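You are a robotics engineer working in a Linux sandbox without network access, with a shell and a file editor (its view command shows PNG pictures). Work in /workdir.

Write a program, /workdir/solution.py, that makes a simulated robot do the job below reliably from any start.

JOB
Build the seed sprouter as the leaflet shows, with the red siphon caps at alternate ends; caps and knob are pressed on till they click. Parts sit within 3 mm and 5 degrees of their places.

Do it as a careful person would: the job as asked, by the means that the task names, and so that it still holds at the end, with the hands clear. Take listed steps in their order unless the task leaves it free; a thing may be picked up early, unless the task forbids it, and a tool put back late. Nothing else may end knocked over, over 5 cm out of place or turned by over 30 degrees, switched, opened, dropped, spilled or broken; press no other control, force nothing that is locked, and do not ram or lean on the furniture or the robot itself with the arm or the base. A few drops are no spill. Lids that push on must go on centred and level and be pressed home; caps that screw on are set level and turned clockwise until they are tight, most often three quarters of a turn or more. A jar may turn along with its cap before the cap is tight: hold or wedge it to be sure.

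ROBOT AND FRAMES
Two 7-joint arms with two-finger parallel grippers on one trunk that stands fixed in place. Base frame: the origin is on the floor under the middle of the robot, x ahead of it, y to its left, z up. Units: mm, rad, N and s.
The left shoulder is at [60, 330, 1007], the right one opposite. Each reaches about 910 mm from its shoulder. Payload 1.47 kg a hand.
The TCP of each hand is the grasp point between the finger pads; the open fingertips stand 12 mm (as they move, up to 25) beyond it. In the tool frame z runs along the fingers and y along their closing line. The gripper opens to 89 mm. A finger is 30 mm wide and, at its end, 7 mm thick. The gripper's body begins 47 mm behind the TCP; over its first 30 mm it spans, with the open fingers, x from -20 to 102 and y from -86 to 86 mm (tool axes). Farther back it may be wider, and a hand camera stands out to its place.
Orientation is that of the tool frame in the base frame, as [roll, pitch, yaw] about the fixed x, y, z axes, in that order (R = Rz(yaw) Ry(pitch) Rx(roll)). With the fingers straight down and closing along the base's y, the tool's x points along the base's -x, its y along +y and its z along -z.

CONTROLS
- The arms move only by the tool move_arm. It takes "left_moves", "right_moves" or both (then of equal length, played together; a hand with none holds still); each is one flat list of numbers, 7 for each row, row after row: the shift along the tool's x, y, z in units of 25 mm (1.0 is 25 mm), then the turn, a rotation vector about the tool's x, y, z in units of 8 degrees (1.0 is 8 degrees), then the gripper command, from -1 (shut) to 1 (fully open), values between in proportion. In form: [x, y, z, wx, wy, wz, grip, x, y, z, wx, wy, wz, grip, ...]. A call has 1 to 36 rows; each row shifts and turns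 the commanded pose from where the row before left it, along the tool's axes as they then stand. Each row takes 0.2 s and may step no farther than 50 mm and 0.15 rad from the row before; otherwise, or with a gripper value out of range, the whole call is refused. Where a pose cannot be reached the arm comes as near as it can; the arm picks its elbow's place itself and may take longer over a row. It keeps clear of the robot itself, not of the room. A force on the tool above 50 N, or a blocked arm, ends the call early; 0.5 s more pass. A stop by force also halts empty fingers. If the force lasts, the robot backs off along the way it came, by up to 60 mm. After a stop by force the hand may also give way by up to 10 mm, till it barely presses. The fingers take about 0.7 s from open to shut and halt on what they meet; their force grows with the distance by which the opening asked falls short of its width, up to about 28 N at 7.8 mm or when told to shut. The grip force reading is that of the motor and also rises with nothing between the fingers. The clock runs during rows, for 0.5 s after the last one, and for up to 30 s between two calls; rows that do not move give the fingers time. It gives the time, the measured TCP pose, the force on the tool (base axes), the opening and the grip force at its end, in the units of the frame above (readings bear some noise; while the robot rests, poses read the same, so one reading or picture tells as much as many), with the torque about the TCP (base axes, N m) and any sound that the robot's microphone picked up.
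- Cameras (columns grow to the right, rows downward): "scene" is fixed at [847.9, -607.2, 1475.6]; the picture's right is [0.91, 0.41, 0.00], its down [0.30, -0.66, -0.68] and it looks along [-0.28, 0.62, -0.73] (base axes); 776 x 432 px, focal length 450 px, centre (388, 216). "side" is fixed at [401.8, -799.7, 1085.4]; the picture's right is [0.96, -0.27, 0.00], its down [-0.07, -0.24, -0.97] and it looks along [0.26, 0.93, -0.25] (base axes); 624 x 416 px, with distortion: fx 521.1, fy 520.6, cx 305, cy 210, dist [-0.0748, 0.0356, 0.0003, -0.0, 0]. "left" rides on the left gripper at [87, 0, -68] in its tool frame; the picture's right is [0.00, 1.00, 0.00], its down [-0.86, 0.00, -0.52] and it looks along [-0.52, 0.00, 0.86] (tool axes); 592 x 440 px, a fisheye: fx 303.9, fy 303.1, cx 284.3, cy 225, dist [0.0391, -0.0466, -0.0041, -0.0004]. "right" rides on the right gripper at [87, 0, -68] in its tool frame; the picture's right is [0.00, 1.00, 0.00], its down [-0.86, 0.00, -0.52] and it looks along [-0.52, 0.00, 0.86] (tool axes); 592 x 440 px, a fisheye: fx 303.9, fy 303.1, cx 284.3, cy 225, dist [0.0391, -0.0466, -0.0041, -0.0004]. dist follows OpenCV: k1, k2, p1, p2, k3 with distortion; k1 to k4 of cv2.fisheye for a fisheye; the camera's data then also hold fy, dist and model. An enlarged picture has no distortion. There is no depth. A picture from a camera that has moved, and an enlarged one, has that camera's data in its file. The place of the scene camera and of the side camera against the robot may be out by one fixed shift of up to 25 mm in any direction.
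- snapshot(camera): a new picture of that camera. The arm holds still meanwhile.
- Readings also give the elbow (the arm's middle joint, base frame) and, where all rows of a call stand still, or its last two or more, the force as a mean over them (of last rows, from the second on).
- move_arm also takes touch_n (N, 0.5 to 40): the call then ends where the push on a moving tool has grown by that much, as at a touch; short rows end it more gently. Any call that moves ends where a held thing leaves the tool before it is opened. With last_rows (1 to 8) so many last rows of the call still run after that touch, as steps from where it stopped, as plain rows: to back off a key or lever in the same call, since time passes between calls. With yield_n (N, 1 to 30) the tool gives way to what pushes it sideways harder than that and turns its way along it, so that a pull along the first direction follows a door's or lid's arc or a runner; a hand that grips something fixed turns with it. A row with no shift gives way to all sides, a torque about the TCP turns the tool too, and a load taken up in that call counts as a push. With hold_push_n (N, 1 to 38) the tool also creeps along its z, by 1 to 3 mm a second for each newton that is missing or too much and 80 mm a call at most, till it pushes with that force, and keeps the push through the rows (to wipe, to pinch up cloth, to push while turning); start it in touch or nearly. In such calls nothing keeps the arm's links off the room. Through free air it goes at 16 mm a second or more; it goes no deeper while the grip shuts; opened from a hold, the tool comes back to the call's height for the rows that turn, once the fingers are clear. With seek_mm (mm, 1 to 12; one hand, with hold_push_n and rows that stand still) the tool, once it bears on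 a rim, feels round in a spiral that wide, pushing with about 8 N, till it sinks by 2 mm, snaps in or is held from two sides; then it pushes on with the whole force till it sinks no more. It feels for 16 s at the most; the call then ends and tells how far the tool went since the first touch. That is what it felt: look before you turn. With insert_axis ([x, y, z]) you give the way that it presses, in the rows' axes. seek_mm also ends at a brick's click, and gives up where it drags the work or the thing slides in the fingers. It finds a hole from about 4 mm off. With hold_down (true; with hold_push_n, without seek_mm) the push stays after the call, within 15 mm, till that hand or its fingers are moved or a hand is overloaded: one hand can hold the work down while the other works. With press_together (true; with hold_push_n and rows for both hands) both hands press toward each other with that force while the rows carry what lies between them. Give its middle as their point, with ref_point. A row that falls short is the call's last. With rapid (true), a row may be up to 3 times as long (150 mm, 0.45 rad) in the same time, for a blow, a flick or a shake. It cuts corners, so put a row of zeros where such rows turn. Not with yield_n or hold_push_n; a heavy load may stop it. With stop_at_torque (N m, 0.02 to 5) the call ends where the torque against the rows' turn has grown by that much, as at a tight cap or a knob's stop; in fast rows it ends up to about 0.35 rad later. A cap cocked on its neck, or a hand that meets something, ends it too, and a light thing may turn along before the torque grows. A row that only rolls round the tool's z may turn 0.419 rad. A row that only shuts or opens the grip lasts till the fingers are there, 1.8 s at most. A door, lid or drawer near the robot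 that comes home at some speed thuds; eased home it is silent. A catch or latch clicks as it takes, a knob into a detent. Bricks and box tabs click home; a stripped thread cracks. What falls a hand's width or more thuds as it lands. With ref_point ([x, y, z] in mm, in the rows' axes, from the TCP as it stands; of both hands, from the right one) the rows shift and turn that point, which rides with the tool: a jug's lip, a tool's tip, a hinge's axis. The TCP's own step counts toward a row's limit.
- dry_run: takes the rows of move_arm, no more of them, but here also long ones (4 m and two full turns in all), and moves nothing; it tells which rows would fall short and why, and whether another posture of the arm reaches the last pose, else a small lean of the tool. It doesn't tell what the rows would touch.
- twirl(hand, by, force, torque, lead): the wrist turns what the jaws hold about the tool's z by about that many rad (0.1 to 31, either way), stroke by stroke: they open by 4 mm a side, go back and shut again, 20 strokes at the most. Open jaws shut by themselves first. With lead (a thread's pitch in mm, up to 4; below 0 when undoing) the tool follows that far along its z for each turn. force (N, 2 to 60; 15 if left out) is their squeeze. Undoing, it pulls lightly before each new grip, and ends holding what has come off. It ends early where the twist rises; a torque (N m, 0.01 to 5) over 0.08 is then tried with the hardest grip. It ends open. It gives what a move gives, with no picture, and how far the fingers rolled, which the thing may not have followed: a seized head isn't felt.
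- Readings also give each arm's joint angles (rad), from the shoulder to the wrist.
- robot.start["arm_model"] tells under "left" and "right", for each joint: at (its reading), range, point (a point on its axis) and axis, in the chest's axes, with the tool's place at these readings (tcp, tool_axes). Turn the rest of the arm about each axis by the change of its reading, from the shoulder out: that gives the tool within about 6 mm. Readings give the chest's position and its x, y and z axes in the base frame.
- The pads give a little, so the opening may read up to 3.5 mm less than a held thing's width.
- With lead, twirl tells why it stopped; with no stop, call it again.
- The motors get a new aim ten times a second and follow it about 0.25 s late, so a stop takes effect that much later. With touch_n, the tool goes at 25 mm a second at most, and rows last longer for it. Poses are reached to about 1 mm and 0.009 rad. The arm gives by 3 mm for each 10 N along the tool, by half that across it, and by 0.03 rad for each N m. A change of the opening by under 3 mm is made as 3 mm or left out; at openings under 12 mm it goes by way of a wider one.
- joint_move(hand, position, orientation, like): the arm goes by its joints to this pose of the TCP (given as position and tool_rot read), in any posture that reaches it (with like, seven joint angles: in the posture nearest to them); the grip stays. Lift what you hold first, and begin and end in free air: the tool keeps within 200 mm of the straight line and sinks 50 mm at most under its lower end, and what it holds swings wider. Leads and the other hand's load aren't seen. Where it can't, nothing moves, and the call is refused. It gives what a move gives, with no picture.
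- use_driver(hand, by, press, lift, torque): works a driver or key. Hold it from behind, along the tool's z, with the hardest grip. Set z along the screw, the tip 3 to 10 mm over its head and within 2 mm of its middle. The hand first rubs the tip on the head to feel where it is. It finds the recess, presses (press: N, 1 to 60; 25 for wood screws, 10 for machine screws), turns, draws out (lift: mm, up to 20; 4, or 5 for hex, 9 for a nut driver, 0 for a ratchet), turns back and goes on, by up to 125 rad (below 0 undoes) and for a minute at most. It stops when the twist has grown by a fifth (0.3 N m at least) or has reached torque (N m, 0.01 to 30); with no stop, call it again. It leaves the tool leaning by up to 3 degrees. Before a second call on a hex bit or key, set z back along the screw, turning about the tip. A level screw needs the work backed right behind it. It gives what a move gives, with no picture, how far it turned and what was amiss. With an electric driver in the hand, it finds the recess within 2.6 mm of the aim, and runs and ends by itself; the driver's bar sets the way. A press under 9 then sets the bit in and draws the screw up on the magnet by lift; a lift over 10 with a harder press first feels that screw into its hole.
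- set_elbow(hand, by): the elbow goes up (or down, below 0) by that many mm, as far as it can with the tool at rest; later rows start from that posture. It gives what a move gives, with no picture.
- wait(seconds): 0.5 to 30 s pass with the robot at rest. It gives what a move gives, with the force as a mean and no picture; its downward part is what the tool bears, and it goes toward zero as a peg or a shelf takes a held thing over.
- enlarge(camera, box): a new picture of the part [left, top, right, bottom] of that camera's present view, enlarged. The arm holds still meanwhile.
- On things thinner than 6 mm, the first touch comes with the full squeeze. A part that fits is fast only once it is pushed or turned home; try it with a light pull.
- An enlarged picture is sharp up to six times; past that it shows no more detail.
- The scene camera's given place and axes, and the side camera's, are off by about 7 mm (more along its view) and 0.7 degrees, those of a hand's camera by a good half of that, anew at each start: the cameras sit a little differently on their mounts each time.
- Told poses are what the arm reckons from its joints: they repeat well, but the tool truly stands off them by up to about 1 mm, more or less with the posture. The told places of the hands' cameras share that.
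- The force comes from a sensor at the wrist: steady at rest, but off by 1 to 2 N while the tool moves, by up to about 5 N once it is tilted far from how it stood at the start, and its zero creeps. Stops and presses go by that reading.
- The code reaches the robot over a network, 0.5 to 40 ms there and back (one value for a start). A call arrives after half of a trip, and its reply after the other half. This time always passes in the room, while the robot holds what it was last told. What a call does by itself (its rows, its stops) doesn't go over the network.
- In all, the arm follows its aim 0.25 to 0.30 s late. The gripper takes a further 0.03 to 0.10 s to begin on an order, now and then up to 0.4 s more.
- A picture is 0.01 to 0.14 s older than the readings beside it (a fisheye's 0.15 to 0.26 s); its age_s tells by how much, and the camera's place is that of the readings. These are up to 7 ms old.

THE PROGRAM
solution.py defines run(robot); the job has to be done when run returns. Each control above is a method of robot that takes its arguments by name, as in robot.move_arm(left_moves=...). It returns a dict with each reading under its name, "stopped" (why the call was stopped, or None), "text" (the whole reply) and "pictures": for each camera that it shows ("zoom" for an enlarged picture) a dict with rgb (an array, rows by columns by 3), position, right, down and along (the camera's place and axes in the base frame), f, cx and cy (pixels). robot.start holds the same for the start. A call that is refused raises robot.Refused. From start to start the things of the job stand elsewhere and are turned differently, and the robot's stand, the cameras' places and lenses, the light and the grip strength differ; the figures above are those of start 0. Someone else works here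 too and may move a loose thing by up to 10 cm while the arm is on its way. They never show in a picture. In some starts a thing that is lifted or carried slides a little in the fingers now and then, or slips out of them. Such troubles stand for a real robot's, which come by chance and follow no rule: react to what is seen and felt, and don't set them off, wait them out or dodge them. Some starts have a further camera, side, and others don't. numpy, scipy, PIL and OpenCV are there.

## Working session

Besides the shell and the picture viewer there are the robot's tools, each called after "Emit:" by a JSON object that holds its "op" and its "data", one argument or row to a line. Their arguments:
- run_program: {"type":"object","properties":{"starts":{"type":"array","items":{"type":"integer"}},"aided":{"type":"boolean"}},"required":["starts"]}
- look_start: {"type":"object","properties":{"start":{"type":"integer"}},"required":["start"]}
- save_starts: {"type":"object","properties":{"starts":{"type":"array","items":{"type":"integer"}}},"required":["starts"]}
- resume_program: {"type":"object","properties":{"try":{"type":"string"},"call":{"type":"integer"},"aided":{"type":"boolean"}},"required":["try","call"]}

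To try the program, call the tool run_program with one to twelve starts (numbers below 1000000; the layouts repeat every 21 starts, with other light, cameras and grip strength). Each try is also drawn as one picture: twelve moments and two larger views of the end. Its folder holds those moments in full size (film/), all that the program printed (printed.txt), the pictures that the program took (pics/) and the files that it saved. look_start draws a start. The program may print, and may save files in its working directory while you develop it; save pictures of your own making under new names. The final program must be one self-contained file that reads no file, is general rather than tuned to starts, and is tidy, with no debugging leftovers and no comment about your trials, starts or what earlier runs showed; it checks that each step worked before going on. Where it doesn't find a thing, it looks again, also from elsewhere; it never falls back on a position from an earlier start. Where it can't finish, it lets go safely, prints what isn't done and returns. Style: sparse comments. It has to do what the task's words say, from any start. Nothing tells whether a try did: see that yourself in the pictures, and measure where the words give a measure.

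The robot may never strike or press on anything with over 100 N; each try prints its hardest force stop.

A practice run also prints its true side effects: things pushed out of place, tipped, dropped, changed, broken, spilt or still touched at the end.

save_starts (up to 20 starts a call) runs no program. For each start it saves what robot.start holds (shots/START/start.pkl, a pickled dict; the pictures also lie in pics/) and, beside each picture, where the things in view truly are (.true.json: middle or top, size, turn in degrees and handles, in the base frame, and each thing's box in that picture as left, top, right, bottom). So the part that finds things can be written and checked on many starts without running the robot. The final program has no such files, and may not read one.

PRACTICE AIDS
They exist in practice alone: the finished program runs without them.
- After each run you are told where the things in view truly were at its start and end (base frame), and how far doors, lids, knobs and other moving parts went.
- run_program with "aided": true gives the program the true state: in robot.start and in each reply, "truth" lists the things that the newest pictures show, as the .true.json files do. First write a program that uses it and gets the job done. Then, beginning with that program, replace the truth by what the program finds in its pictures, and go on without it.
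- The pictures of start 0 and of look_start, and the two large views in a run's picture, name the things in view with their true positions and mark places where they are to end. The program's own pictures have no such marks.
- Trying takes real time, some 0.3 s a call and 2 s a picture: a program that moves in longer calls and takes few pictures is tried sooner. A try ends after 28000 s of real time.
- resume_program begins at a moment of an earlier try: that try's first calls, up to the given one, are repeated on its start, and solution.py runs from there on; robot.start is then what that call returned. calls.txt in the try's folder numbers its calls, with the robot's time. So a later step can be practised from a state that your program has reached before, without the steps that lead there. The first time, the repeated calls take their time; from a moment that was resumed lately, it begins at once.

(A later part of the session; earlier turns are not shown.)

```bash
cd /workdir/dev; cat c_vision.py d_survey.py
```

```text
# Pictures and the fitting of shapes to their edges.

def ramp(x, low, high):
    return np.clip((x - low) / (high - low), 0, 1)


def likeness(rgb, colour):
    """How well colours match a named one, from 0 to 1."""
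    r, g, b = np.moveaxis(np.log(np.maximum(rgb, 0) + 8.0), -1, 0)
    if colour == "green":
        return ramp(np.minimum(g - r, g - b), 0.06, 0.2)
    if colour == "blue":
        return ramp(np.minimum(b - r - 0.15, b - g), 0.05, 0.2)
    if colour == "red":
        return ramp(r - np.maximum(g, b), 0.55, 0.85)
    if colour == "wood":
        return ramp(r - b, 0.2, 0.33) * ramp(r - g, 0.0, 0.08) * ramp(r - g, 0.6, 0.45) * ramp(g - b, 0.05, 0.15)
    if colour == "black":
        return ramp(np.maximum(np.maximum(r, g), b), 4.2, 3.9)
    spread = np.maximum(np.maximum(r, g), b) - np.minimum(np.minimum(r, g), b)
    return ramp(spread, 0.33, 0.18) * ramp(g, 3.6, 4.0)


def white_balance(rgb):
    """Gains that make the palest surfaces in a picture an even light grey."""
    logs = np.log(rgb.reshape(-1, 3)[::3] + 1.0)
    logs = logs[logs.max(1) < np.log(250)]
    pale = logs[logs[:, 2] > np.percentile(logs[:, 2], 75)]
    cast = pale - pale[:, 1:2]
    pale = pale[np.abs(cast - np.median(cast, 0)).max(1) < 0.12]
    return 160 / np.exp(pale.mean(0))


def camera_pose(picture):
    axes = np.array([picture["right"], picture["down"], picture["along"]], float).T
    return pose(picture["position"], Rotation.from_matrix(axes).as_matrix())


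class View:
    """A picture with the pose of its camera (in the base frame, or in the tool's for a held thing)."""

    def __init__(self, picture, camera, hand=(), balance=1.0):
        self.picture, self.camera, self.hand = picture, camera, hand
        self.rgb = np.minimum(picture["rgb"] * balance, 255 * np.min(balance)).astype(np.float32)
        self.eye = camera[:3, 3]
        self.blurs = {}
        self.balance = balance  #dbg

    def project(self, P):
        c = self.picture
        x, y, z = np.moveaxis((np.asarray(P, float) - self.eye) @ self.camera[:3, :3], -1, 0)
        if c.get("model") == "fisheye":
            r = np.hypot(x, y) + 1e-9
            t = np.minimum(np.arctan2(r, z), 1.3)
            scale = t * np.polyval([*c["dist"][::-1], 1], t * t) / r
        else:
            scale = 1 / np.maximum(z, 1e-3)
        return np.stack([c["cx"] - 0.5 + c["f"] * x * scale, c["cy"] - 0.5 + c.get("fy", c["f"]) * y * scale], -1)

    def shows(self, uv, border=2):
        h, w = self.rgb.shape[:2]
        return (uv > border).all(-1) & (uv < (w - 1 - border, h - 1 - border)).all(-1)

    def sample(self, uv, blur=0.0):
        blur = round(2 * blur) / 2
        if blur not in self.blurs:
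            self.blurs[blur] = cv2.GaussianBlur(self.rgb, (0, 0), blur) if blur else self.rgb
        uv = np.clip(uv, -9, 9999).astype(np.float32)
        return cv2.remap(self.blurs[blur], uv[..., 0], uv[..., 1], cv2.INTER_LINEAR, borderMode=cv2.BORDER_REPLICATE)

    def hidden(self, P, boxes):
        """Whether one of the boxes (pose, half sizes) stands between the camera and each point."""
        out = np.zeros(P.shape[:-1], bool)
        for T, half in boxes:
            eye = apply(inv(T), self.eye)
            ray = apply(inv(T), P) - eye
            ray = np.where(np.abs(ray) < 1e-9, 1e-9, ray)
            a, b = (-half - eye) / ray, (half - eye) / ray
            enter, leave = np.minimum(a, b).max(-1), np.maximum(a, b).min(-1)
            out |= (enter < leave) & (enter < 1) & (leave > 0)
        return out


def edge_clues(view, shape, T, reach, boxes):
    """Seeks steps in colour within reach (mm) of each visible edge.

    Gives how each edge moves with the pose, the steps' offsets (both in mm across the line of
    sight), the steps' weights, the size of a pixel, and which edges were used.
    """
    local = (shape.start + shape.end) / 2
    sight = unit(apply(inv(T), view.eye) - local)
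    facing1, facing2 = (shape.n1 * sight).sum(1) > 0, (shape.n2 * sight).sum(1) > 0
    contour = facing1 != facing2
    P = apply(T, local)
    a, b = view.project(apply(T, shape.start)), view.project(apply(T, shape.end))
    used = (contour | (facing1 & shape.sharp)) & view.shows(a) & view.shows(b) & (np.linalg.norm(b - a, axis=1) > 0.7)
    used &= ~view.hidden(P, [*boxes, *view.hand])
    if reach > 7:
        used &= contour & ~shape.inner
    index = np.flatnonzero(used)
    if not len(index):
        return np.zeros((0, 6)), np.zeros((0, 4)), np.zeros((0, 4)), np.zeros(0), index
    local, P, a, b = local[index], P[index], a[index], b[index]
    outer = (contour & ~shape.inner)[index]
    across = unit(b - a)[:, ::-1] * (1, -1)
    centre = view.project(P)
    grad = np.stack([((view.project(P + 0.1 * e) - centre) * across).sum(1) * 10 for e in T[:3, :3].T], 1)
    n1, n2 = shape.n1[index], shape.n2[index]
    outward = np.where(contour[index, None], n1 + n2, (n1 - n2) * np.where(n1[:, 2:] < n2[:, 2:], 1, -1))
    sign = np.where((grad * outward).sum(1) < 0, -1, 1)[:, None]
    pixel = 1 / np.linalg.norm(grad, axis=1)
    across, grad = across * sign, grad * sign * pixel[:, None]
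    step = max(reach / np.median(pixel), 4.0) / 20
    blur = max(0.5, 0.7 * step)
    margin = int(np.ceil(2.0 * max(step, 1.0) / step))
    offsets = np.arange(-20 - margin, 21 + margin) * step
    spots = a[:, None] + (b - a)[:, None] * np.linspace(0.1, 0.9, 7)[:, None]
    uv = spots[:, :, None] + across[:, None, None] * offsets[:, None]
    profile = view.sample(uv.reshape(-1, len(offsets), 2), blur).reshape(len(index), 7, -1, 3).mean(1)
    half = max(1, int(round(0.8 / step)))
    mid = np.arange(margin, margin + 41)
    slope = profile[:, mid + half] - profile[:, mid - half]
    change = np.linalg.norm(slope, axis=2)
    contrast = change / (np.linalg.norm(profile[:, mid], axis=2) + 40)
    match = likeness(profile, shape.colour)
    inside, outside = match[:, mid - margin], match[:, mid + margin]
    if shape.round:
        deeper = offsets[mid] - shape.half[0] / 10 / pixel[:, None]
        deeper = view.sample(centre[:, None] + across[:, None] * deeper[..., None], blur)
        inside = np.maximum(inside, likeness(deeper, shape.colour))
    lit_from_above = np.where(slope.sum(2) < 0, 1.0, 0.4)
    gate = np.where(outer[:, None], inside * (1 - outside * (0.85 if reach > 7 else 0.6)),
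                    np.minimum(inside, outside) * lit_from_above)
    low, top, high = change[:, :-2], change[:, 1:-1], change[:, 2:]
    peak = (top > low) & (top >= high)
    shift = np.where(peak, 0.5 * (low - high) / np.minimum(low - 2 * top + high, -1e-6), 0)
    weight = peak * (gate * contrast ** 2 / (contrast ** 2 + 0.06 ** 2))[:, 1:-1]
    where = (offsets[mid[1:-1]] + shift * step) * pixel[:, None]
    best = np.argsort(-weight, axis=1)[:, :4]
    where, weight = np.take_along_axis(where, best, 1), np.take_along_axis(weight, best, 1)
    return np.c_[grad, np.cross(local, grad)], where, weight, pixel, index


def spread(shift, height, tilt, turn):
    """Confidence in a pose from its uncertainties in mm and degrees, as an inverse covariance."""
    return np.diag(1 / np.r_[shift, shift, height, np.radians([tilt, tilt, turn])] ** 2)


class Fit:
    """The pose at which a shape's edges best match those in the views, starting from a guess."""

    def __init__(self, views, shape, guess, trust, reaches, boxes=(), start=None, tries=60):
        random = np.random.default_rng(0)
        self.pose = guess if start is None else start
        for stage, reach in enumerate(reaches, 1):
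            clues = [edge_clues(view, shape, self.pose, reach, boxes) for view in views]
            J, where, weight, pixel, self.edges = map(np.concatenate, zip(*clues))
            before = offset(guess, self.pose)
            room = np.linalg.inv(J.T @ J / max(len(J), 1) * (4 / reach) ** 2 + trust)
            d = random.standard_normal((1 if stage == len(reaches) else tries, 6)) @ np.linalg.cholesky(room).T
            d *= np.linspace(0, 1.2, len(d))[:, None]
            for share in (0.25, 0.18, 0.13, 0.1, 0.08, 0.08):
                sigma = np.maximum(share * reach, 0.6 * pixel)
                miss = where - (d @ J.T)[..., None]
                odds = weight * np.exp(-0.5 * (miss / sigma[:, None]) ** 2)
                total = odds.sum(2)
                miss = (odds * miss).sum(2) / (total + 1e-9)
                support = total / (total + 0.15)
                w = support / (1.5 * sigma) ** 2
                info = J.T @ (J * w[..., None])
                pull = (w * miss) @ J - (before + d) @ trust
                d = d + np.linalg.solve(info + trust, pull[..., None])[..., 0]
            merit = np.log1p(odds.max(2) / 0.15).sum(1) - ((before + d) @ trust * (before + d)).sum(1)
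            best = np.argmax(merit)
            self.pose = self.pose @ nudge(d[best])
        self.count = len(self.edges)
        self.info, self.miss, self.support, self.merit = info[best], miss[best], support[best], merit[best]
        self.score = self.support.sum() / max(self.count, 1)


# Finding the parts in pictures taken from above.

CELL = 2.0
GRID = np.dstack(np.meshgrid(np.arange(430, 961, CELL), np.arange(-640, 900, CELL), indexing="ij"))


def plan_views(views, z, boxes, stride=1):
    """The pictures laid out on the plane at height z, and how far each can be trusted there."""
    grid = GRID[::stride, ::stride]
    P = np.dstack([grid, np.full(grid.shape[:2], z)]).astype(np.float32)
    for view in views:
        coarse = P[::3, ::3]
        sight = unit(coarse - view.eye)
        seen = (sight @ view.camera[:3, 2] > 0.58) & ~view.hidden(coarse, [*boxes, *view.hand])
        trust = cv2.resize(seen * np.clip(-sight[..., 2], 0, 1) ** 4, P.shape[1::-1])
        uv = view.project(P)
        yield view.sample(uv), trust * view.shows(uv)


def colour_map(views, colour, z, boxes=(), stride=1):
    total = weight = 0
    for rgb, trust in plan_views(views, z, boxes, stride):
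        total, weight = total + likeness(rgb, colour) * trust, weight + trust
    return (total / (weight + 1e-3)).astype(np.float32)


def footprint(T, half, margin=0.0):
    return (np.abs((GRID - T[:2, 3]) @ rot(UP * yaw_of(T))[:2, :2]) < np.add(half[:2], margin)).all(-1)


def match_rectangle(image, half, border, yaws, cell=CELL, penalty=0.6):
    """For each cell, how well a filled rectangle with an empty border fits there, and at which turn."""
    n = int((np.hypot(*half) + border) / cell) + 2
    xy = np.dstack(np.mgrid[-n:n + 1, -n:n + 1]) * cell
    scores = []
    for yaw in yaws:
        outside = (np.abs(xy @ rot(UP * yaw)[:2, :2]) - half).max(-1)
        inner, ring = outside < 0, (outside > border / 3) & (outside < border)
        kernel = inner / inner.sum() - penalty * ring / ring.sum()
        scores.append(cv2.filter2D(image, -1, kernel.astype(np.float32), borderType=cv2.BORDER_CONSTANT))
    return np.max(scores, 0), np.asarray(yaws)[np.argmax(scores, 0)]


def rectangles(image, half, border, z, count, least, stride=2, penalty=0.6):
    image = image.copy()
    found = []
    for _ in range(count):
        score, yaw = match_rectangle(image[::stride, ::stride], half, border, np.radians(np.arange(0, 180, 5)),
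                                     CELL * stride, penalty)
        for T in found:
            score[footprint(T, half, min(half) + 4)[::stride, ::stride]] = 0
        cell = np.unravel_index(np.argmax(score), score.shape)
        if score[cell] < least:
            break
        found.append(flat(*GRID[::stride, ::stride][cell], z, yaw[cell]))
        image[footprint(found[-1], half, 4)] = 0
    return found


def find_board(views):
    """The pose of the board's underside, with x across it and away from the robot."""
    best = (-1, None)
    for z in np.arange(690, 830, 10):
        wood = colour_map(views, "wood", z, stride=3)
        score, yaw = match_rectangle(wood, BOARD.half[:2], 24, np.radians(np.arange(-8, 9, 2)), 3 * CELL, 1.0)
        cell = np.unravel_index(np.argmax(score), score.shape)
        if score[cell] > best[0]:
            best = score[cell], flat(*GRID[::3, ::3][cell], z - BOARD.height, yaw[cell])
    fit = Fit(views, BOARD, best[1], spread(15, 15, 0.05, 2), (20, 12, 8, 8))
    if fit.score < 0.25:
        raise Trouble("the board is not in sight")
    return flat(*fit.pose[:3, 3], yaw_of(fit.pose))


def fit_container(views, shape, guess, boxes=()):
    """Fits a basin, tray, tank or lid that may be leaning off the board's edge."""
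    trust = spread(15, 8, 10, 12)
    starts = [guess @ pose(shape.middle) @ pose(R=rot(np.radians(lean))) @ pose(-shape.middle)
              for lean in ((0, 0, 0), (12, 0, 0), (-12, 0, 0), (0, 12, 0), (0, -12, 0))]
    fits = [Fit(views, shape, guess, trust, (14, 9, 6, 4, 3), boxes, start, 20) for start in starts]
    return max(fits, key=lambda fit: fit.merit)


def find_stack(views, shape, last):
    """The pose of the stack's top part, near where it last stood and turned about the same way."""
    z = last[2, 3]
    image = colour_map(views, shape.colour, z + 0.8 * shape.height) * footprint(last, shape.half, 130)
    guesses = [last, *rectangles(image, shape.half[:2], 16, z, 2, 0.2)]
    fit = max((Fit(views, shape, T, spread(12, 1.5, 0.5, 8), (14, 9, 6, 4, 3)) for T in guesses), key=lambda fit: fit.score)
    note("find_stack", fit.score, fit.pose[:3, 3])  #dbg
    if fit.score < 0.25:
        raise Trouble("the sprouter is not in sight")
    return flat(*fit.pose[:2, 3], z, yaw_of(last) + wrap(yaw_of(fit.pose) - yaw_of(last), np.pi))


def blobs(views, shape, z, boxes, free):
    """Places where something of a small part's colour and size shows, the best first."""
    found = []
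    size = np.pi * shape.half[0] ** 2 / CELL ** 2
    for rgb, trust in plan_views(views, z, boxes):
        mask = (likeness(rgb, shape.colour) > 0.5) & (trust > 0.15)
        count, _, stats, centres = cv2.connectedComponentsWithStats(mask.astype(np.uint8))
        for (*_, area), (column, row) in zip(stats[1:], centres[1:]):
            cell = int(round(row)), int(round(column))
            if 0.15 * size < area < 3.5 * size and free[cell]:
                found.append((min(area / size, 1) * trust[cell], GRID[cell]))
    places = []
    for _, xy in sorted(found, key=lambda item: -item[0]):
        if all(np.linalg.norm(xy - other) > 1.7 * shape.half[0] for other in places):
            places.append(xy)
    return [flat(*xy, z - shape.height / 2) for xy in places]


def find_parts(views, board, wanted, stack):
    """Rough poses of loose parts, as {shape: [pose, ...]} with the likeliest first."""
    z = board[2, 3] + BOARD.height
    boxes = [stack] if stack else []
    behind = footprint(board @ pose((BOARD.half[0] + 115, 0, 0)), (100, 200))
    free = ~behind & ~footprint(*stack, 6) if stack else ~behind
    on_board = footprint(board, BOARD.half, -3)
    found = {shape: [] for shape in (BASIN, TRAY, TANK, LID, DIVIDER, CAP, KNOB)}

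    def keep(shape, fits, least):
        for fit in sorted(fits, key=lambda fit: -fit.score):
            apart = all(np.linalg.norm(fit.pose[:2, 3] - T[:2, 3]) > 12 for T in found[shape])
            if fit.score > least and apart and len(found[shape]) < wanted[shape] + 3 * (shape.half[0] < 20):
                found[shape].append(fit.pose)

    for shape in (TRAY, TANK):
        image = colour_map(views, shape.colour, z + 22, boxes) * free
        guesses = rectangles(image, shape.half[:2], 16, z, wanted[shape], 0.4)
        keep(shape, [fit_container(views, shape, T, boxes) for T in guesses], 0.2)
    guesses = rectangles(colour_map(views, "white", z + 12, boxes) * free * on_board, LID.half[:2], 16, z, 3, 0.3)
    pairs = [(fit_container(views, BASIN, T, boxes), fit_container(views, LID, T, boxes)) for T in guesses]
    keep(BASIN, [basin for basin, lid in pairs if basin.score > lid.score], 0.3)
    keep(LID, [lid for basin, lid in pairs if basin.score <= lid.score], 0.3)
    for shape in (BASIN, TRAY, TANK, LID):
        for T in found[shape]:
            free &= ~footprint(T, shape.half, 5)
            boxes.append(shape.box(T, 4))
    if wanted[DIVIDER]:
        image = colour_map(views, "white", z + DIVIDER.height, boxes) * free * footprint(board, BOARD.half, -25)
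        guesses = rectangles(image, (2.5, 44), 14, z, wanted[DIVIDER] + 1, 0.15, 1, 0.8)
        keep(DIVIDER, [Fit(views, DIVIDER, T, spread(6, 2, 2, 5), (6, 4, 3), boxes) for T in guesses], 0.25)
    for shape in (CAP, KNOB):
        guesses = blobs(views, shape, z + 4, boxes, free) if wanted[shape] else []
        keep(shape, [Fit(views, shape, T, spread(8, 10, 1, 1), (10, 8, 4, 3), boxes) for T in guesses], 0.1)
    return found


def post_end(view, T):
    """How much more the tray's +x end looks like the post than the other end: a bright top, dark beside it."""
    turns = np.linspace(0, TURN, 16, endpoint=False)
    circle = np.c_[np.cos(turns), np.sin(turns), 0 * turns]
    spots = np.array([(x, y, 0) for x in np.arange(-2, 2.1, 0.5) for y in np.arange(-2, 2.1, 0.5)])
    marks = []
    for end in (1, -1):
        centres = POST * (end, 1, 1) + spots[:, None]
        top, *rings = (np.log(view.sample(view.project(apply(T, centres + r * circle)), 0.5)[..., 1] + 8)
                       for r in (1.8, 3.6, 4.2, 4.8))
        drop = top - np.min(rings, 0)
        marks.append(np.median(np.minimum(drop[:, :8], drop[:, 8:]), 1).max())
    return marks[0] - marks[1]
```

```bash
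cd /workdir/dev; cat e_arm.py f_plan.py
```

```text
# The arms.

ROW = np.r_[[25.0] * 3, [np.radians(8)] * 3]
OPEN, TIP = 88.8, 25.2
WRIST, WRIST_OFFSET, UPPER_ARM, FOREARM = 247.0, 76.0, 297.7, 351.2


def gaps(first, second):
    """The distance (at least) between each box of one list and each of another; below 0 where they overlap."""
    (A, p), (B, q) = (map(np.array, zip(*boxes)) for boxes in (first, second))
    R = np.einsum("nji,mjk->nmki", A[:, :3, :3], B[:, :3, :3])
    t = np.einsum("nji,nmj->nmi", A[:, :3, :3], B[:, :3, 3] - A[:, None, :3, 3])
    own = np.broadcast_to(np.eye(3), R.shape)
    crossed = np.cross(own[:, :, :, None], R[:, :, None]).reshape(*t.shape[:2], 9, 3)
    axes = np.concatenate([own, R, unit(crossed + 1e-6)], 2)
    apart = np.abs(axes @ t[..., None]) - np.abs(axes) @ p[:, None, :, None]
    return (apart - np.abs(axes @ R.swapaxes(2, 3)) @ q[..., None]).max((2, 3))


def between(A, B, step, turn=0.13):
    """Poses on the straight way from A to B, without A."""
    shift, w = B[:3, 3] - A[:3, 3], offset(A, B)[3:]
    count = int(np.ceil(max(np.linalg.norm(shift) / step, np.linalg.norm(w) / turn, 0.5)))
    return [pose(A[:3, 3] + shift * t, A[:3, :3] @ rot(w * t)) for t in np.arange(1, count + 1) / count]


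class Arm:
    def __init__(self, robot, name):
        self.robot, self.name = robot, name
        self.side = 1 if name == "left" else -1
        start = robot.start
        chest = pose(start["chest position"], np.array(start["chest axes"]).T)
        self.shoulder = apply(chest, start["arm_model"][name]["point"][0])
        self.home = pose(self.shoulder + (320, 0, 50), hand_down(180, 10))
        self.heard = ""
        self.read(start)
        self.aim, self.opening = self.tcp, OPEN
        self.lens = start["pictures"][name]
        self.mount = inv(self.tcp) @ camera_pose(self.lens)
        self.balance, self.calibrated = 1.0, False
        self.load, self.held = None, None
        self.ground = None

    def read(self, reply):
        own = {key.split("_", 1)[1]: value for key, value in reply.items() if key.startswith(self.name + "_")}
        self.tcp = pose(own["position"], Rotation.from_euler("xyz", own["tool_rot"]).as_matrix())
        self.force, self.gap = np.array(own["contact_force"]), own["finger_gap"]
        self.stopped = reply["stopped"]
        self.heard += str(reply.get("heard") or "")
        if reply.get("heard"): note("HEARD", reply["heard"])  #dbg

    def twist(self, T):
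        """The roll of the wrist, from where the camera points at the shoulder."""
        x, y, _ = apply(inv(T), self.shoulder)
        return self.side * np.arctan2(y, x) % TURN

    def strain(self, T):
        """How near a pose is to the arm's limits: 0 is easy, 1 is out of reach."""
        x, y, z = apply(inv(T), self.shoulder)
        out, along = np.hypot(x, y) - WRIST_OFFSET, -z - WRIST
        stretch = np.clip(np.hypot(out, along), 200, UPPER_ARM + FOREARM - 1)
        bend = np.arctan2(out, along) - np.arccos((FOREARM ** 2 + stretch ** 2 - UPPER_ARM ** 2) / (2 * FOREARM * stretch))
        twist = np.degrees(self.twist(T))
        return max(ramp(stretch, 590, 640), ramp(stretch, 300, 240), ramp(bend, 0.85, 0.55), ramp(abs(twist - 170), 95, 148))

    def within_reach(self, T):
        """The pose itself, or the same one drawn in toward the shoulder until the arm can take it."""
        inward = unit((self.shoulder - T[:3, 3]) * (1, 1, 0))
        nearer = (shifted(T, inward * d) for d in range(0, 200, 8))
        return next((P for P in nearer if self.strain(P) < 0.97), T)

    def body(self, T, gap):
        """Boxes round the hand, its camera, the wrist and the forearm."""
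        parts = [((69, 0, -98), (49, 28, 52)), ((-5, 0, -115), (47, 60, 38)), ((0, 0, -225), (48, 48, 75))]
        inward = unit(apply(inv(T), self.shoulder) * (1, 1, 0))
        wrist = apply(T, inward * WRIST_OFFSET - UP * WRIST)
        x, y, _ = self.shoulder - wrist
        forearm = flat(*wrist, np.arctan2(y, x)) @ pose((110, 0, 0)), np.array([160.0, 50, 50])
        return [*hand_boxes(T, gap)[1:], forearm, *((T @ pose(c), np.array(half, float)) for c, half in parts)]

    def volume(self, T):
        return self.body(T, max(self.gap, self.opening)) + self.carried(T)

    def carried(self, T):
        return [self.load.shape.box(T @ self.held)] if self.load else []

    def sweep(self, A, B):
        """Poses from A to B that turn the way round which the wrist allows."""
        bearing = [np.arctan2(*(T[:3, 3] - self.shoulder)[1::-1]) for T in (A, B)]
        about = self.side * (self.twist(B) - self.twist(A)) + bearing[1] - bearing[0]
        about += wrap(yaw_of(B @ inv(A)) - about)
        rest = rotvec((rot(UP * about) @ A[:3, :3]).T @ B[:3, :3])
        shift = B[:3, 3] - A[:3, 3]
        count = int(max(np.linalg.norm(shift) / 34, (abs(about) + np.linalg.norm(rest)) / 0.12)) + 1
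        return [pose(A[:3, 3] + shift * t, rot(UP * about * t) @ A[:3, :3] @ rot(rest * t))
                for t in np.arange(1, count + 1) / count]

    def rows(self, way):
        grip = 2 * self.opening / OPEN - 1
        rows = [np.r_[offset(A, B) / ROW, grip] for A, B in zip([self.aim, *way], way)]
        return [{self.name + "_moves": np.concatenate(rows[i:i + 36]).tolist()} for i in range(0, len(rows), 36)]

    def follow(self, poses, step=45.0, rest=2, **options):
        """Moves through the poses; tells whether something stopped the hand."""
        way = [self.aim]
        for T in poses:
            way += between(way[-1], T, step)
        for rows in self.rows(way[1:] + way[-1:] * rest):
            self.read(self.robot.move_arm(**rows, **options))
            if self.stopped:
                break
        self.aim = way[-1]
        if self.stopped:
            passed = [T for A, B in zip(way, way[1:] + way[-1:]) for T in between(A, B, step / 12, 0.02)]
            self.aim = min(passed, key=lambda T: np.linalg.norm(T[:3, 3] - self.tcp[:3, 3]))
        miss = offset(self.aim, self.tcp)
        note("move", self.name, way[-1][:3, 3], miss * DEG, self.force, self.gap, (self.stopped or "")[:70], options)  #dbg
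        if (np.linalg.norm(miss[:3]) > 4 or np.linalg.norm(miss[3:]) > 0.04) and np.linalg.norm(self.force) < 3:
            note("STRAYED")  #dbg
            self.aim = self.tcp
        return bool(self.stopped)

    def shift(self, v, **options):
        return self.follow([shifted(self.aim, v)], **options)

    def lower(self, distance, force=3.0, step=2.0):
        return self.shift(-UP * distance, step=step, rest=1, touch_n=force)

    def align(self, T, tolerance=0.5):
        """Goes to a pose close by, and corrects what the joints fall short of it."""
        for _ in range(3):
            miss = offset(self.tcp, T)
            if np.linalg.norm(miss[:3] * (1, 1, 0.5)) < tolerance and np.linalg.norm(miss[3:]) < 0.012:
                return
            if self.follow([self.aim @ nudge(miss)], step=15.0):
                raise Trouble("the hand met something")

    def press(self, limit, done):
        """Presses down by steps, giving way sideways, until done() or the force is at its limit; then eases off."""
        rest, start = self.force, self.aim
        inward = unit(self.shoulder[:2] - start[:2, 3])
        step = np.clip(limit / 8, 1, 2.5)
        for _ in range(25):
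            push = self.force - rest
            if done() or push[2] > limit:
                break
            self.shift(np.r_[push[:2] / 3.5 + 0.12 * step * inward * (push[2] > 2), -step], rest=1)
        reached = done()
        self.follow([at_height(start, self.tcp[2, 3])], step=4.0)
        return reached or done()

    def grip(self, opening):
        self.opening = opening
        self.follow([], rest=3)

    def holds(self, shape):
        return -min(2.0, shape.width / 2) < self.gap - shape.width < 1.5

    def view(self, picture, T):
        hand = hand_boxes(T, self.gap) + self.carried(T)
        return View(picture, T @ self.mount, hand, self.balance)

    def picture(self, points=None, margin=0.0):
        """A picture from the hand's camera; enlarged to the points, with a margin in mm, if any are given."""
        if points is None:
            return self.robot.snapshot(camera=self.name)["pictures"][self.name]
        whole = self.view(self.lens, self.tcp)
        size = np.array(whole.rgb.shape[1::-1])
        uv = np.clip(whole.project(points), 0, size)
        half = np.ptp(uv, axis=0).max() / 2 + margin * self.lens["f"] / np.linalg.norm(points - whole.eye, axis=1).mean()
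        half = int(np.clip(half, 38, size[1] / 2))
        u, v = np.clip((uv.min(0) + uv.max(0)) / 2, half, size - half).astype(int).tolist()
        return self.robot.enlarge(camera=self.name, box=[u - half, v - half, u + half, v + half])["pictures"]["zoom"]

    def look(self, points=None, margin=0.0):
        return self.view(self.picture(points, margin), self.tcp)

    def calibrate(self):
        """Finds how the camera sits on its mount from the outline of the open fingers, and its colour cast."""
        picture = self.picture(apply(self.tcp, FINGERS.start), 8)
        self.balance = white_balance(self.picture()["rgb"])
        fit = Fit([View(picture, self.mount, (), self.balance)], FINGERS, np.eye(4), spread(8, 8, 0.4, 0.4), (12, 8, 5, 3, 1.5, 1))
        note("fingers", self.name, fit.score, offset(np.eye(4), fit.pose) * DEG)  #dbg
        if fit.score < 0.55:
            return False
        self.mount = inv(fit.pose) @ self.mount
        return True


# What stands where, and how the hands get to it.

ORDER = [TRAY, DIVIDER, CAP] * 3 + [TANK, LID, KNOB]
LEANS = (0, 8, -8, 16, -16, 24, -24)


class Part:
    def __init__(self, shape, T):
        self.shape, self.pose = shape, T
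        self.turn_known = shape is not TRAY


def tool_on(grip, lean):
    """The tool's pose in a part's frame; a leaning hand holds a small part near the low corner of its pads."""
    x, y, z, yaw, room = grip
    R = hand_down(yaw, lean)
    along = -np.sign(lean) * min(room, abs(lean) / 2)
    z += (15 - abs(along)) * np.sin(np.radians(abs(lean)))
    return pose((x, y, z) - R @ (along, 0, TIP), R)


def opening_for(shape):
    return shape.width + (12 if shape is DIVIDER else 15)


class Scene:
    def __init__(self):
        self.board = None
        self.loose = []
        self.holders = []
        self.stack = []
        self.top = None

    @property
    def ground(self):
        return self.board[2, 3] + BOARD.height

    def stack_height(self):
        """How far the underside of the stack's top part is above the board."""
        return sum(shape.height - FOOT for shape in self.stack[:-1])

    def stack_box(self, depth=0.0):
        top = self.stack[-1].height + (PIN_TOP - LID.height) * (self.stack[-1] is LID) - depth
        below = self.stack_height()
        return self.top @ pose((0, 0, (top - below) / 2)), np.array([68, 48, (top + below) / 2])

    def stack_boxes(self):
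        if not self.stack:
            return []
        shape = self.stack[-1]
        if shape is LID:
            return [self.stack_box(PIN_TOP - LID.height + 4)]
        walls = [((x, 0, 19), (1.5, 48, 19)) for x in (-66.5, 66.5)] + [((0, y, 19), (68, 1.5, 19)) for y in (-46.5, 46.5)]
        return [self.stack_box(shape.height), *((self.top @ pose(c), np.array(half)) for c, half in walls)]

    def room(self):
        """The leaflet behind the board, and the space beyond the board's ends."""
        leaflet = self.board @ pose((280, 0, 135), rot((0, np.radians(35), 0))), np.array([15.0, 200, 175])
        ends = [(self.board @ pose((0, y, 300)), np.array([500.0, 50, 400])) for y in (-700, 680)]
        return [leaflet, *ends]

    def obstacles(self, but=None):
        parts = [part.shape.box(part.pose) for part in self.loose if part is not but]
        return self.room() + self.stack_boxes() + parts

    def effort(self, arm, T, shape, rise, obstacles):
        """How awkward it is to come down to a tool pose; infinite where it can't be done."""
        strain = max(arm.strain(T), arm.strain(raised(T, rise)))
        if strain >= 1:
            return np.inf
        room = gaps(arm.body(T, opening_for(shape)), obstacles).min()
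        return strain ** 2 + 2 * ramp(room, 12, 0) ** 2 if room > 1 else np.inf

    def plan(self, part, targets, arms):
        """The easiest way to bring a part to one of the targets: the arm, and the part's and tool's poses."""
        shape, obstacles = part.shape, self.obstacles(part)
        best = np.inf, None
        for arm in arms:
            for lean in LEANS:
                for grip in shape.grips:
                    G = tool_on(grip, lean)
                    cost = abs(lean) / 25 + (shape is DIVIDER) * abs(grip[1]) / 20
                    choice = []
                    for poses, rise in (([part.pose], 45), (targets, 50)):
                        poses = [T @ S for T in poses for S in shape.turns]
                        if cost < best[0]:
                            costs = [self.effort(arm, T @ G, shape, rise, obstacles) + 0.02 * abs(arm.twist(T @ G) - 3)
                                     for T in poses]
                            cost += min(costs)
                            choice.append(poses[np.argmin(costs)])
                    if cost < best[0]:
                        best = cost, (arm, G, *choice)
        return best

    def route(self, arm, B):
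        """The lowest way to B on which the hand and its load stay in reach and clear of things."""
        A = arm.aim
        obstacles = self.obstacles(arm.load) + [BOARD.box(self.board)] + self.holders
        least = min(12, *(gaps(arm.volume(T), obstacles).min() - 1 for T in (A, B)))

        def clear(T, margin):
            return arm.strain(T) < 1 and gaps(arm.volume(T), obstacles).min() >= margin

        def lowest(T, floor):
            heights = floor + np.arange(0, 300, 15)
            return next((z for z in heights if clear(arm.within_reach(at_height(T, z)), 20)), floor)

        straight = [A, *arm.sweep(A, B)]
        for rise in (0, 40, 100, 170, 240):
            heights = [lowest(T, rise + (min(A[2, 3], B[2, 3]) if arm.load else T[2, 3])) for T in straight[1:-1]]
            heights = maximum_filter1d([A[2, 3], *heights, B[2, 3]], 3)
            way = [arm.within_reach(at_height(T, z)) for T, z in zip(straight, heights)] + [B]
            way = [T for P, Q in zip([A, *way], way) if np.abs(P - Q).max() > 1e-6 for T in between(P, Q, 45)]
            if all(clear(T, least) for T in way[:-1]):
                return way
        raise Trouble("there is no clear way for the hand")

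    def free_places(self, shape, yaws, but=None):
        """Poses all over the board, with the distance from each to the fixed things and to every loose part."""
        places = [at_height(self.board @ flat(x, y, 0, yaw), self.ground) for yaw in yaws
                  for y in np.arange(-330, 331, 10) for x in np.arange(-145, 140, 5 if shape in CONTAINERS else 10)]
        extent = np.abs(np.array([inv(self.board)[:3, :3] @ T[:3, :3] for T in places])) @ shape.half
        inside = np.abs(apply(inv(self.board), [T[:3, 3] for T in places]))[:, 0] + extent[:, 0] < BOARD.half[0] - 4
        places = [T for T, ok in zip(places, inside) if ok]
        boxes = [shape.box(T) for T in places]
        fixed = gaps(boxes, self.room() + self.holders + ([self.stack_box()] if self.stack else [])).min(1)
        return places, fixed, {part: gaps(boxes, [part.shape.box(part.pose)])[:, 0] for part in self.loose if part is not but}

    def seats(self, shape):
        """The poses in which a part belongs on the stack. A tray goes on the one below end for end."""
        below = self.stack[-1]
        if shape is CAP:
            return [self.top @ flat(*POST[:2], FLOOR - 0.6)]
        if shape in (DIVIDER, KNOB):
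            return [self.top @ flat(0, 0, FLOOR if shape is DIVIDER else LID.height)]
        return [self.top @ S @ flat(0, 0, below.height - FOOT, np.pi) for S in below.turns]

    def nearest(self, shape):
        parts = [part for part in self.loose if part.shape is shape]
        return sorted(parts, key=lambda part: np.linalg.norm(part.pose[:2, 3] - self.top[:2, 3]))

    def rehearse(self, site, gone, arms):
        """The effort of the whole build at a site."""
        trial = copy.copy(self)
        trial.loose, trial.stack, trial.top = [part for part in self.loose if part not in gone], [BASIN], site
        total = 0
        for shape in ORDER:
            for part in trial.nearest(shape)[:1]:
                total += min(trial.plan(part, trial.seats(shape), arms)[0], 10)
                trial.loose.remove(part)
            if shape in (TRAY, TANK, LID):
                trial.top, trial.stack = trial.seats(shape)[0], [*trial.stack, shape]
        return total

    def building_site(self, basin, arms):
        """A place for the basin that both arms reach, and the small parts that are in its way."""
        places, fixed, apart = self.free_places(BASIN, np.radians([90, 60, 120, 0]), basin)
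        xy = np.array([T[:2, 3] for T in places])
        reach = np.max([np.linalg.norm(xy - arm.shoulder[:2], axis=1) for arm in arms], 0)
        cost = (np.maximum(reach - 620, 0) / 70) ** 3 + 0.5 * np.abs([T[0, 0] for T in places]) + 5 * ramp(fixed, 40, 15)
        near = {part: gap < (45 if part.shape is KNOB else 32) for part, gap in apart.items() if part.shape.round}
        for part, gap in apart.items():
            if part in near:
                cost += np.where(near[part], 1.2, 0.3 * ramp(gap, 70, 30))
            else:
                cost += 3 * ramp(gap, 35, 10) + 100 * (gap < 10)
        options = []
        for _ in range(5):
            i = np.argmin(cost)
            in_way = [part for part in near if near[part][i]]
            options.append((cost[i] + 0.5 * self.rehearse(places[i], [basin, *in_way], arms), places[i], in_way))
            cost[np.linalg.norm(xy - xy[i], axis=1) < 28] = np.inf
        return min(options, key=lambda option: option[0])[1:]

    def resting_places(self, part, arms, keep_off=()):
        """Free places on the board where a part can be put down and taken up again, the handiest first."""
        shape = part.shape
        places, fixed, apart = self.free_places(shape, [0] if shape.round else np.radians([0, 45, 90, 135]), part)
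        xy = np.array([T[:2, 3] for T in places])
        reach = np.max([np.linalg.norm(xy - arm.shoulder[:2], axis=1) for arm in arms], 0)
        gap = np.min([fixed, *apart.values()], 0)
        cost = ramp(reach, 640, 740) * 3 + 3 * ramp(gap, 40, 10) + np.linalg.norm(xy - part.pose[:2, 3], axis=1) / 300
        cost += 3 * (np.abs(apply(inv(self.board), [T[:3, 3] for T in places])[:, 0]) > BOARD.half[0] - 25)
        for box in [*keep_off, *([self.stack_box()] if self.stack else [])]:
            cost += 5 * ramp(gaps([shape.box(T) for T in places], [box])[:, 0], 70, 30)
        cost[gap < 8] = np.inf
        best = []
        while len(best) < 3 and cost.min() < np.inf:
            best.append(places[np.argmin(cost)])
            cost[np.linalg.norm(xy - best[-1][:2, 3], axis=1) < 25] = np.inf
        return best
```

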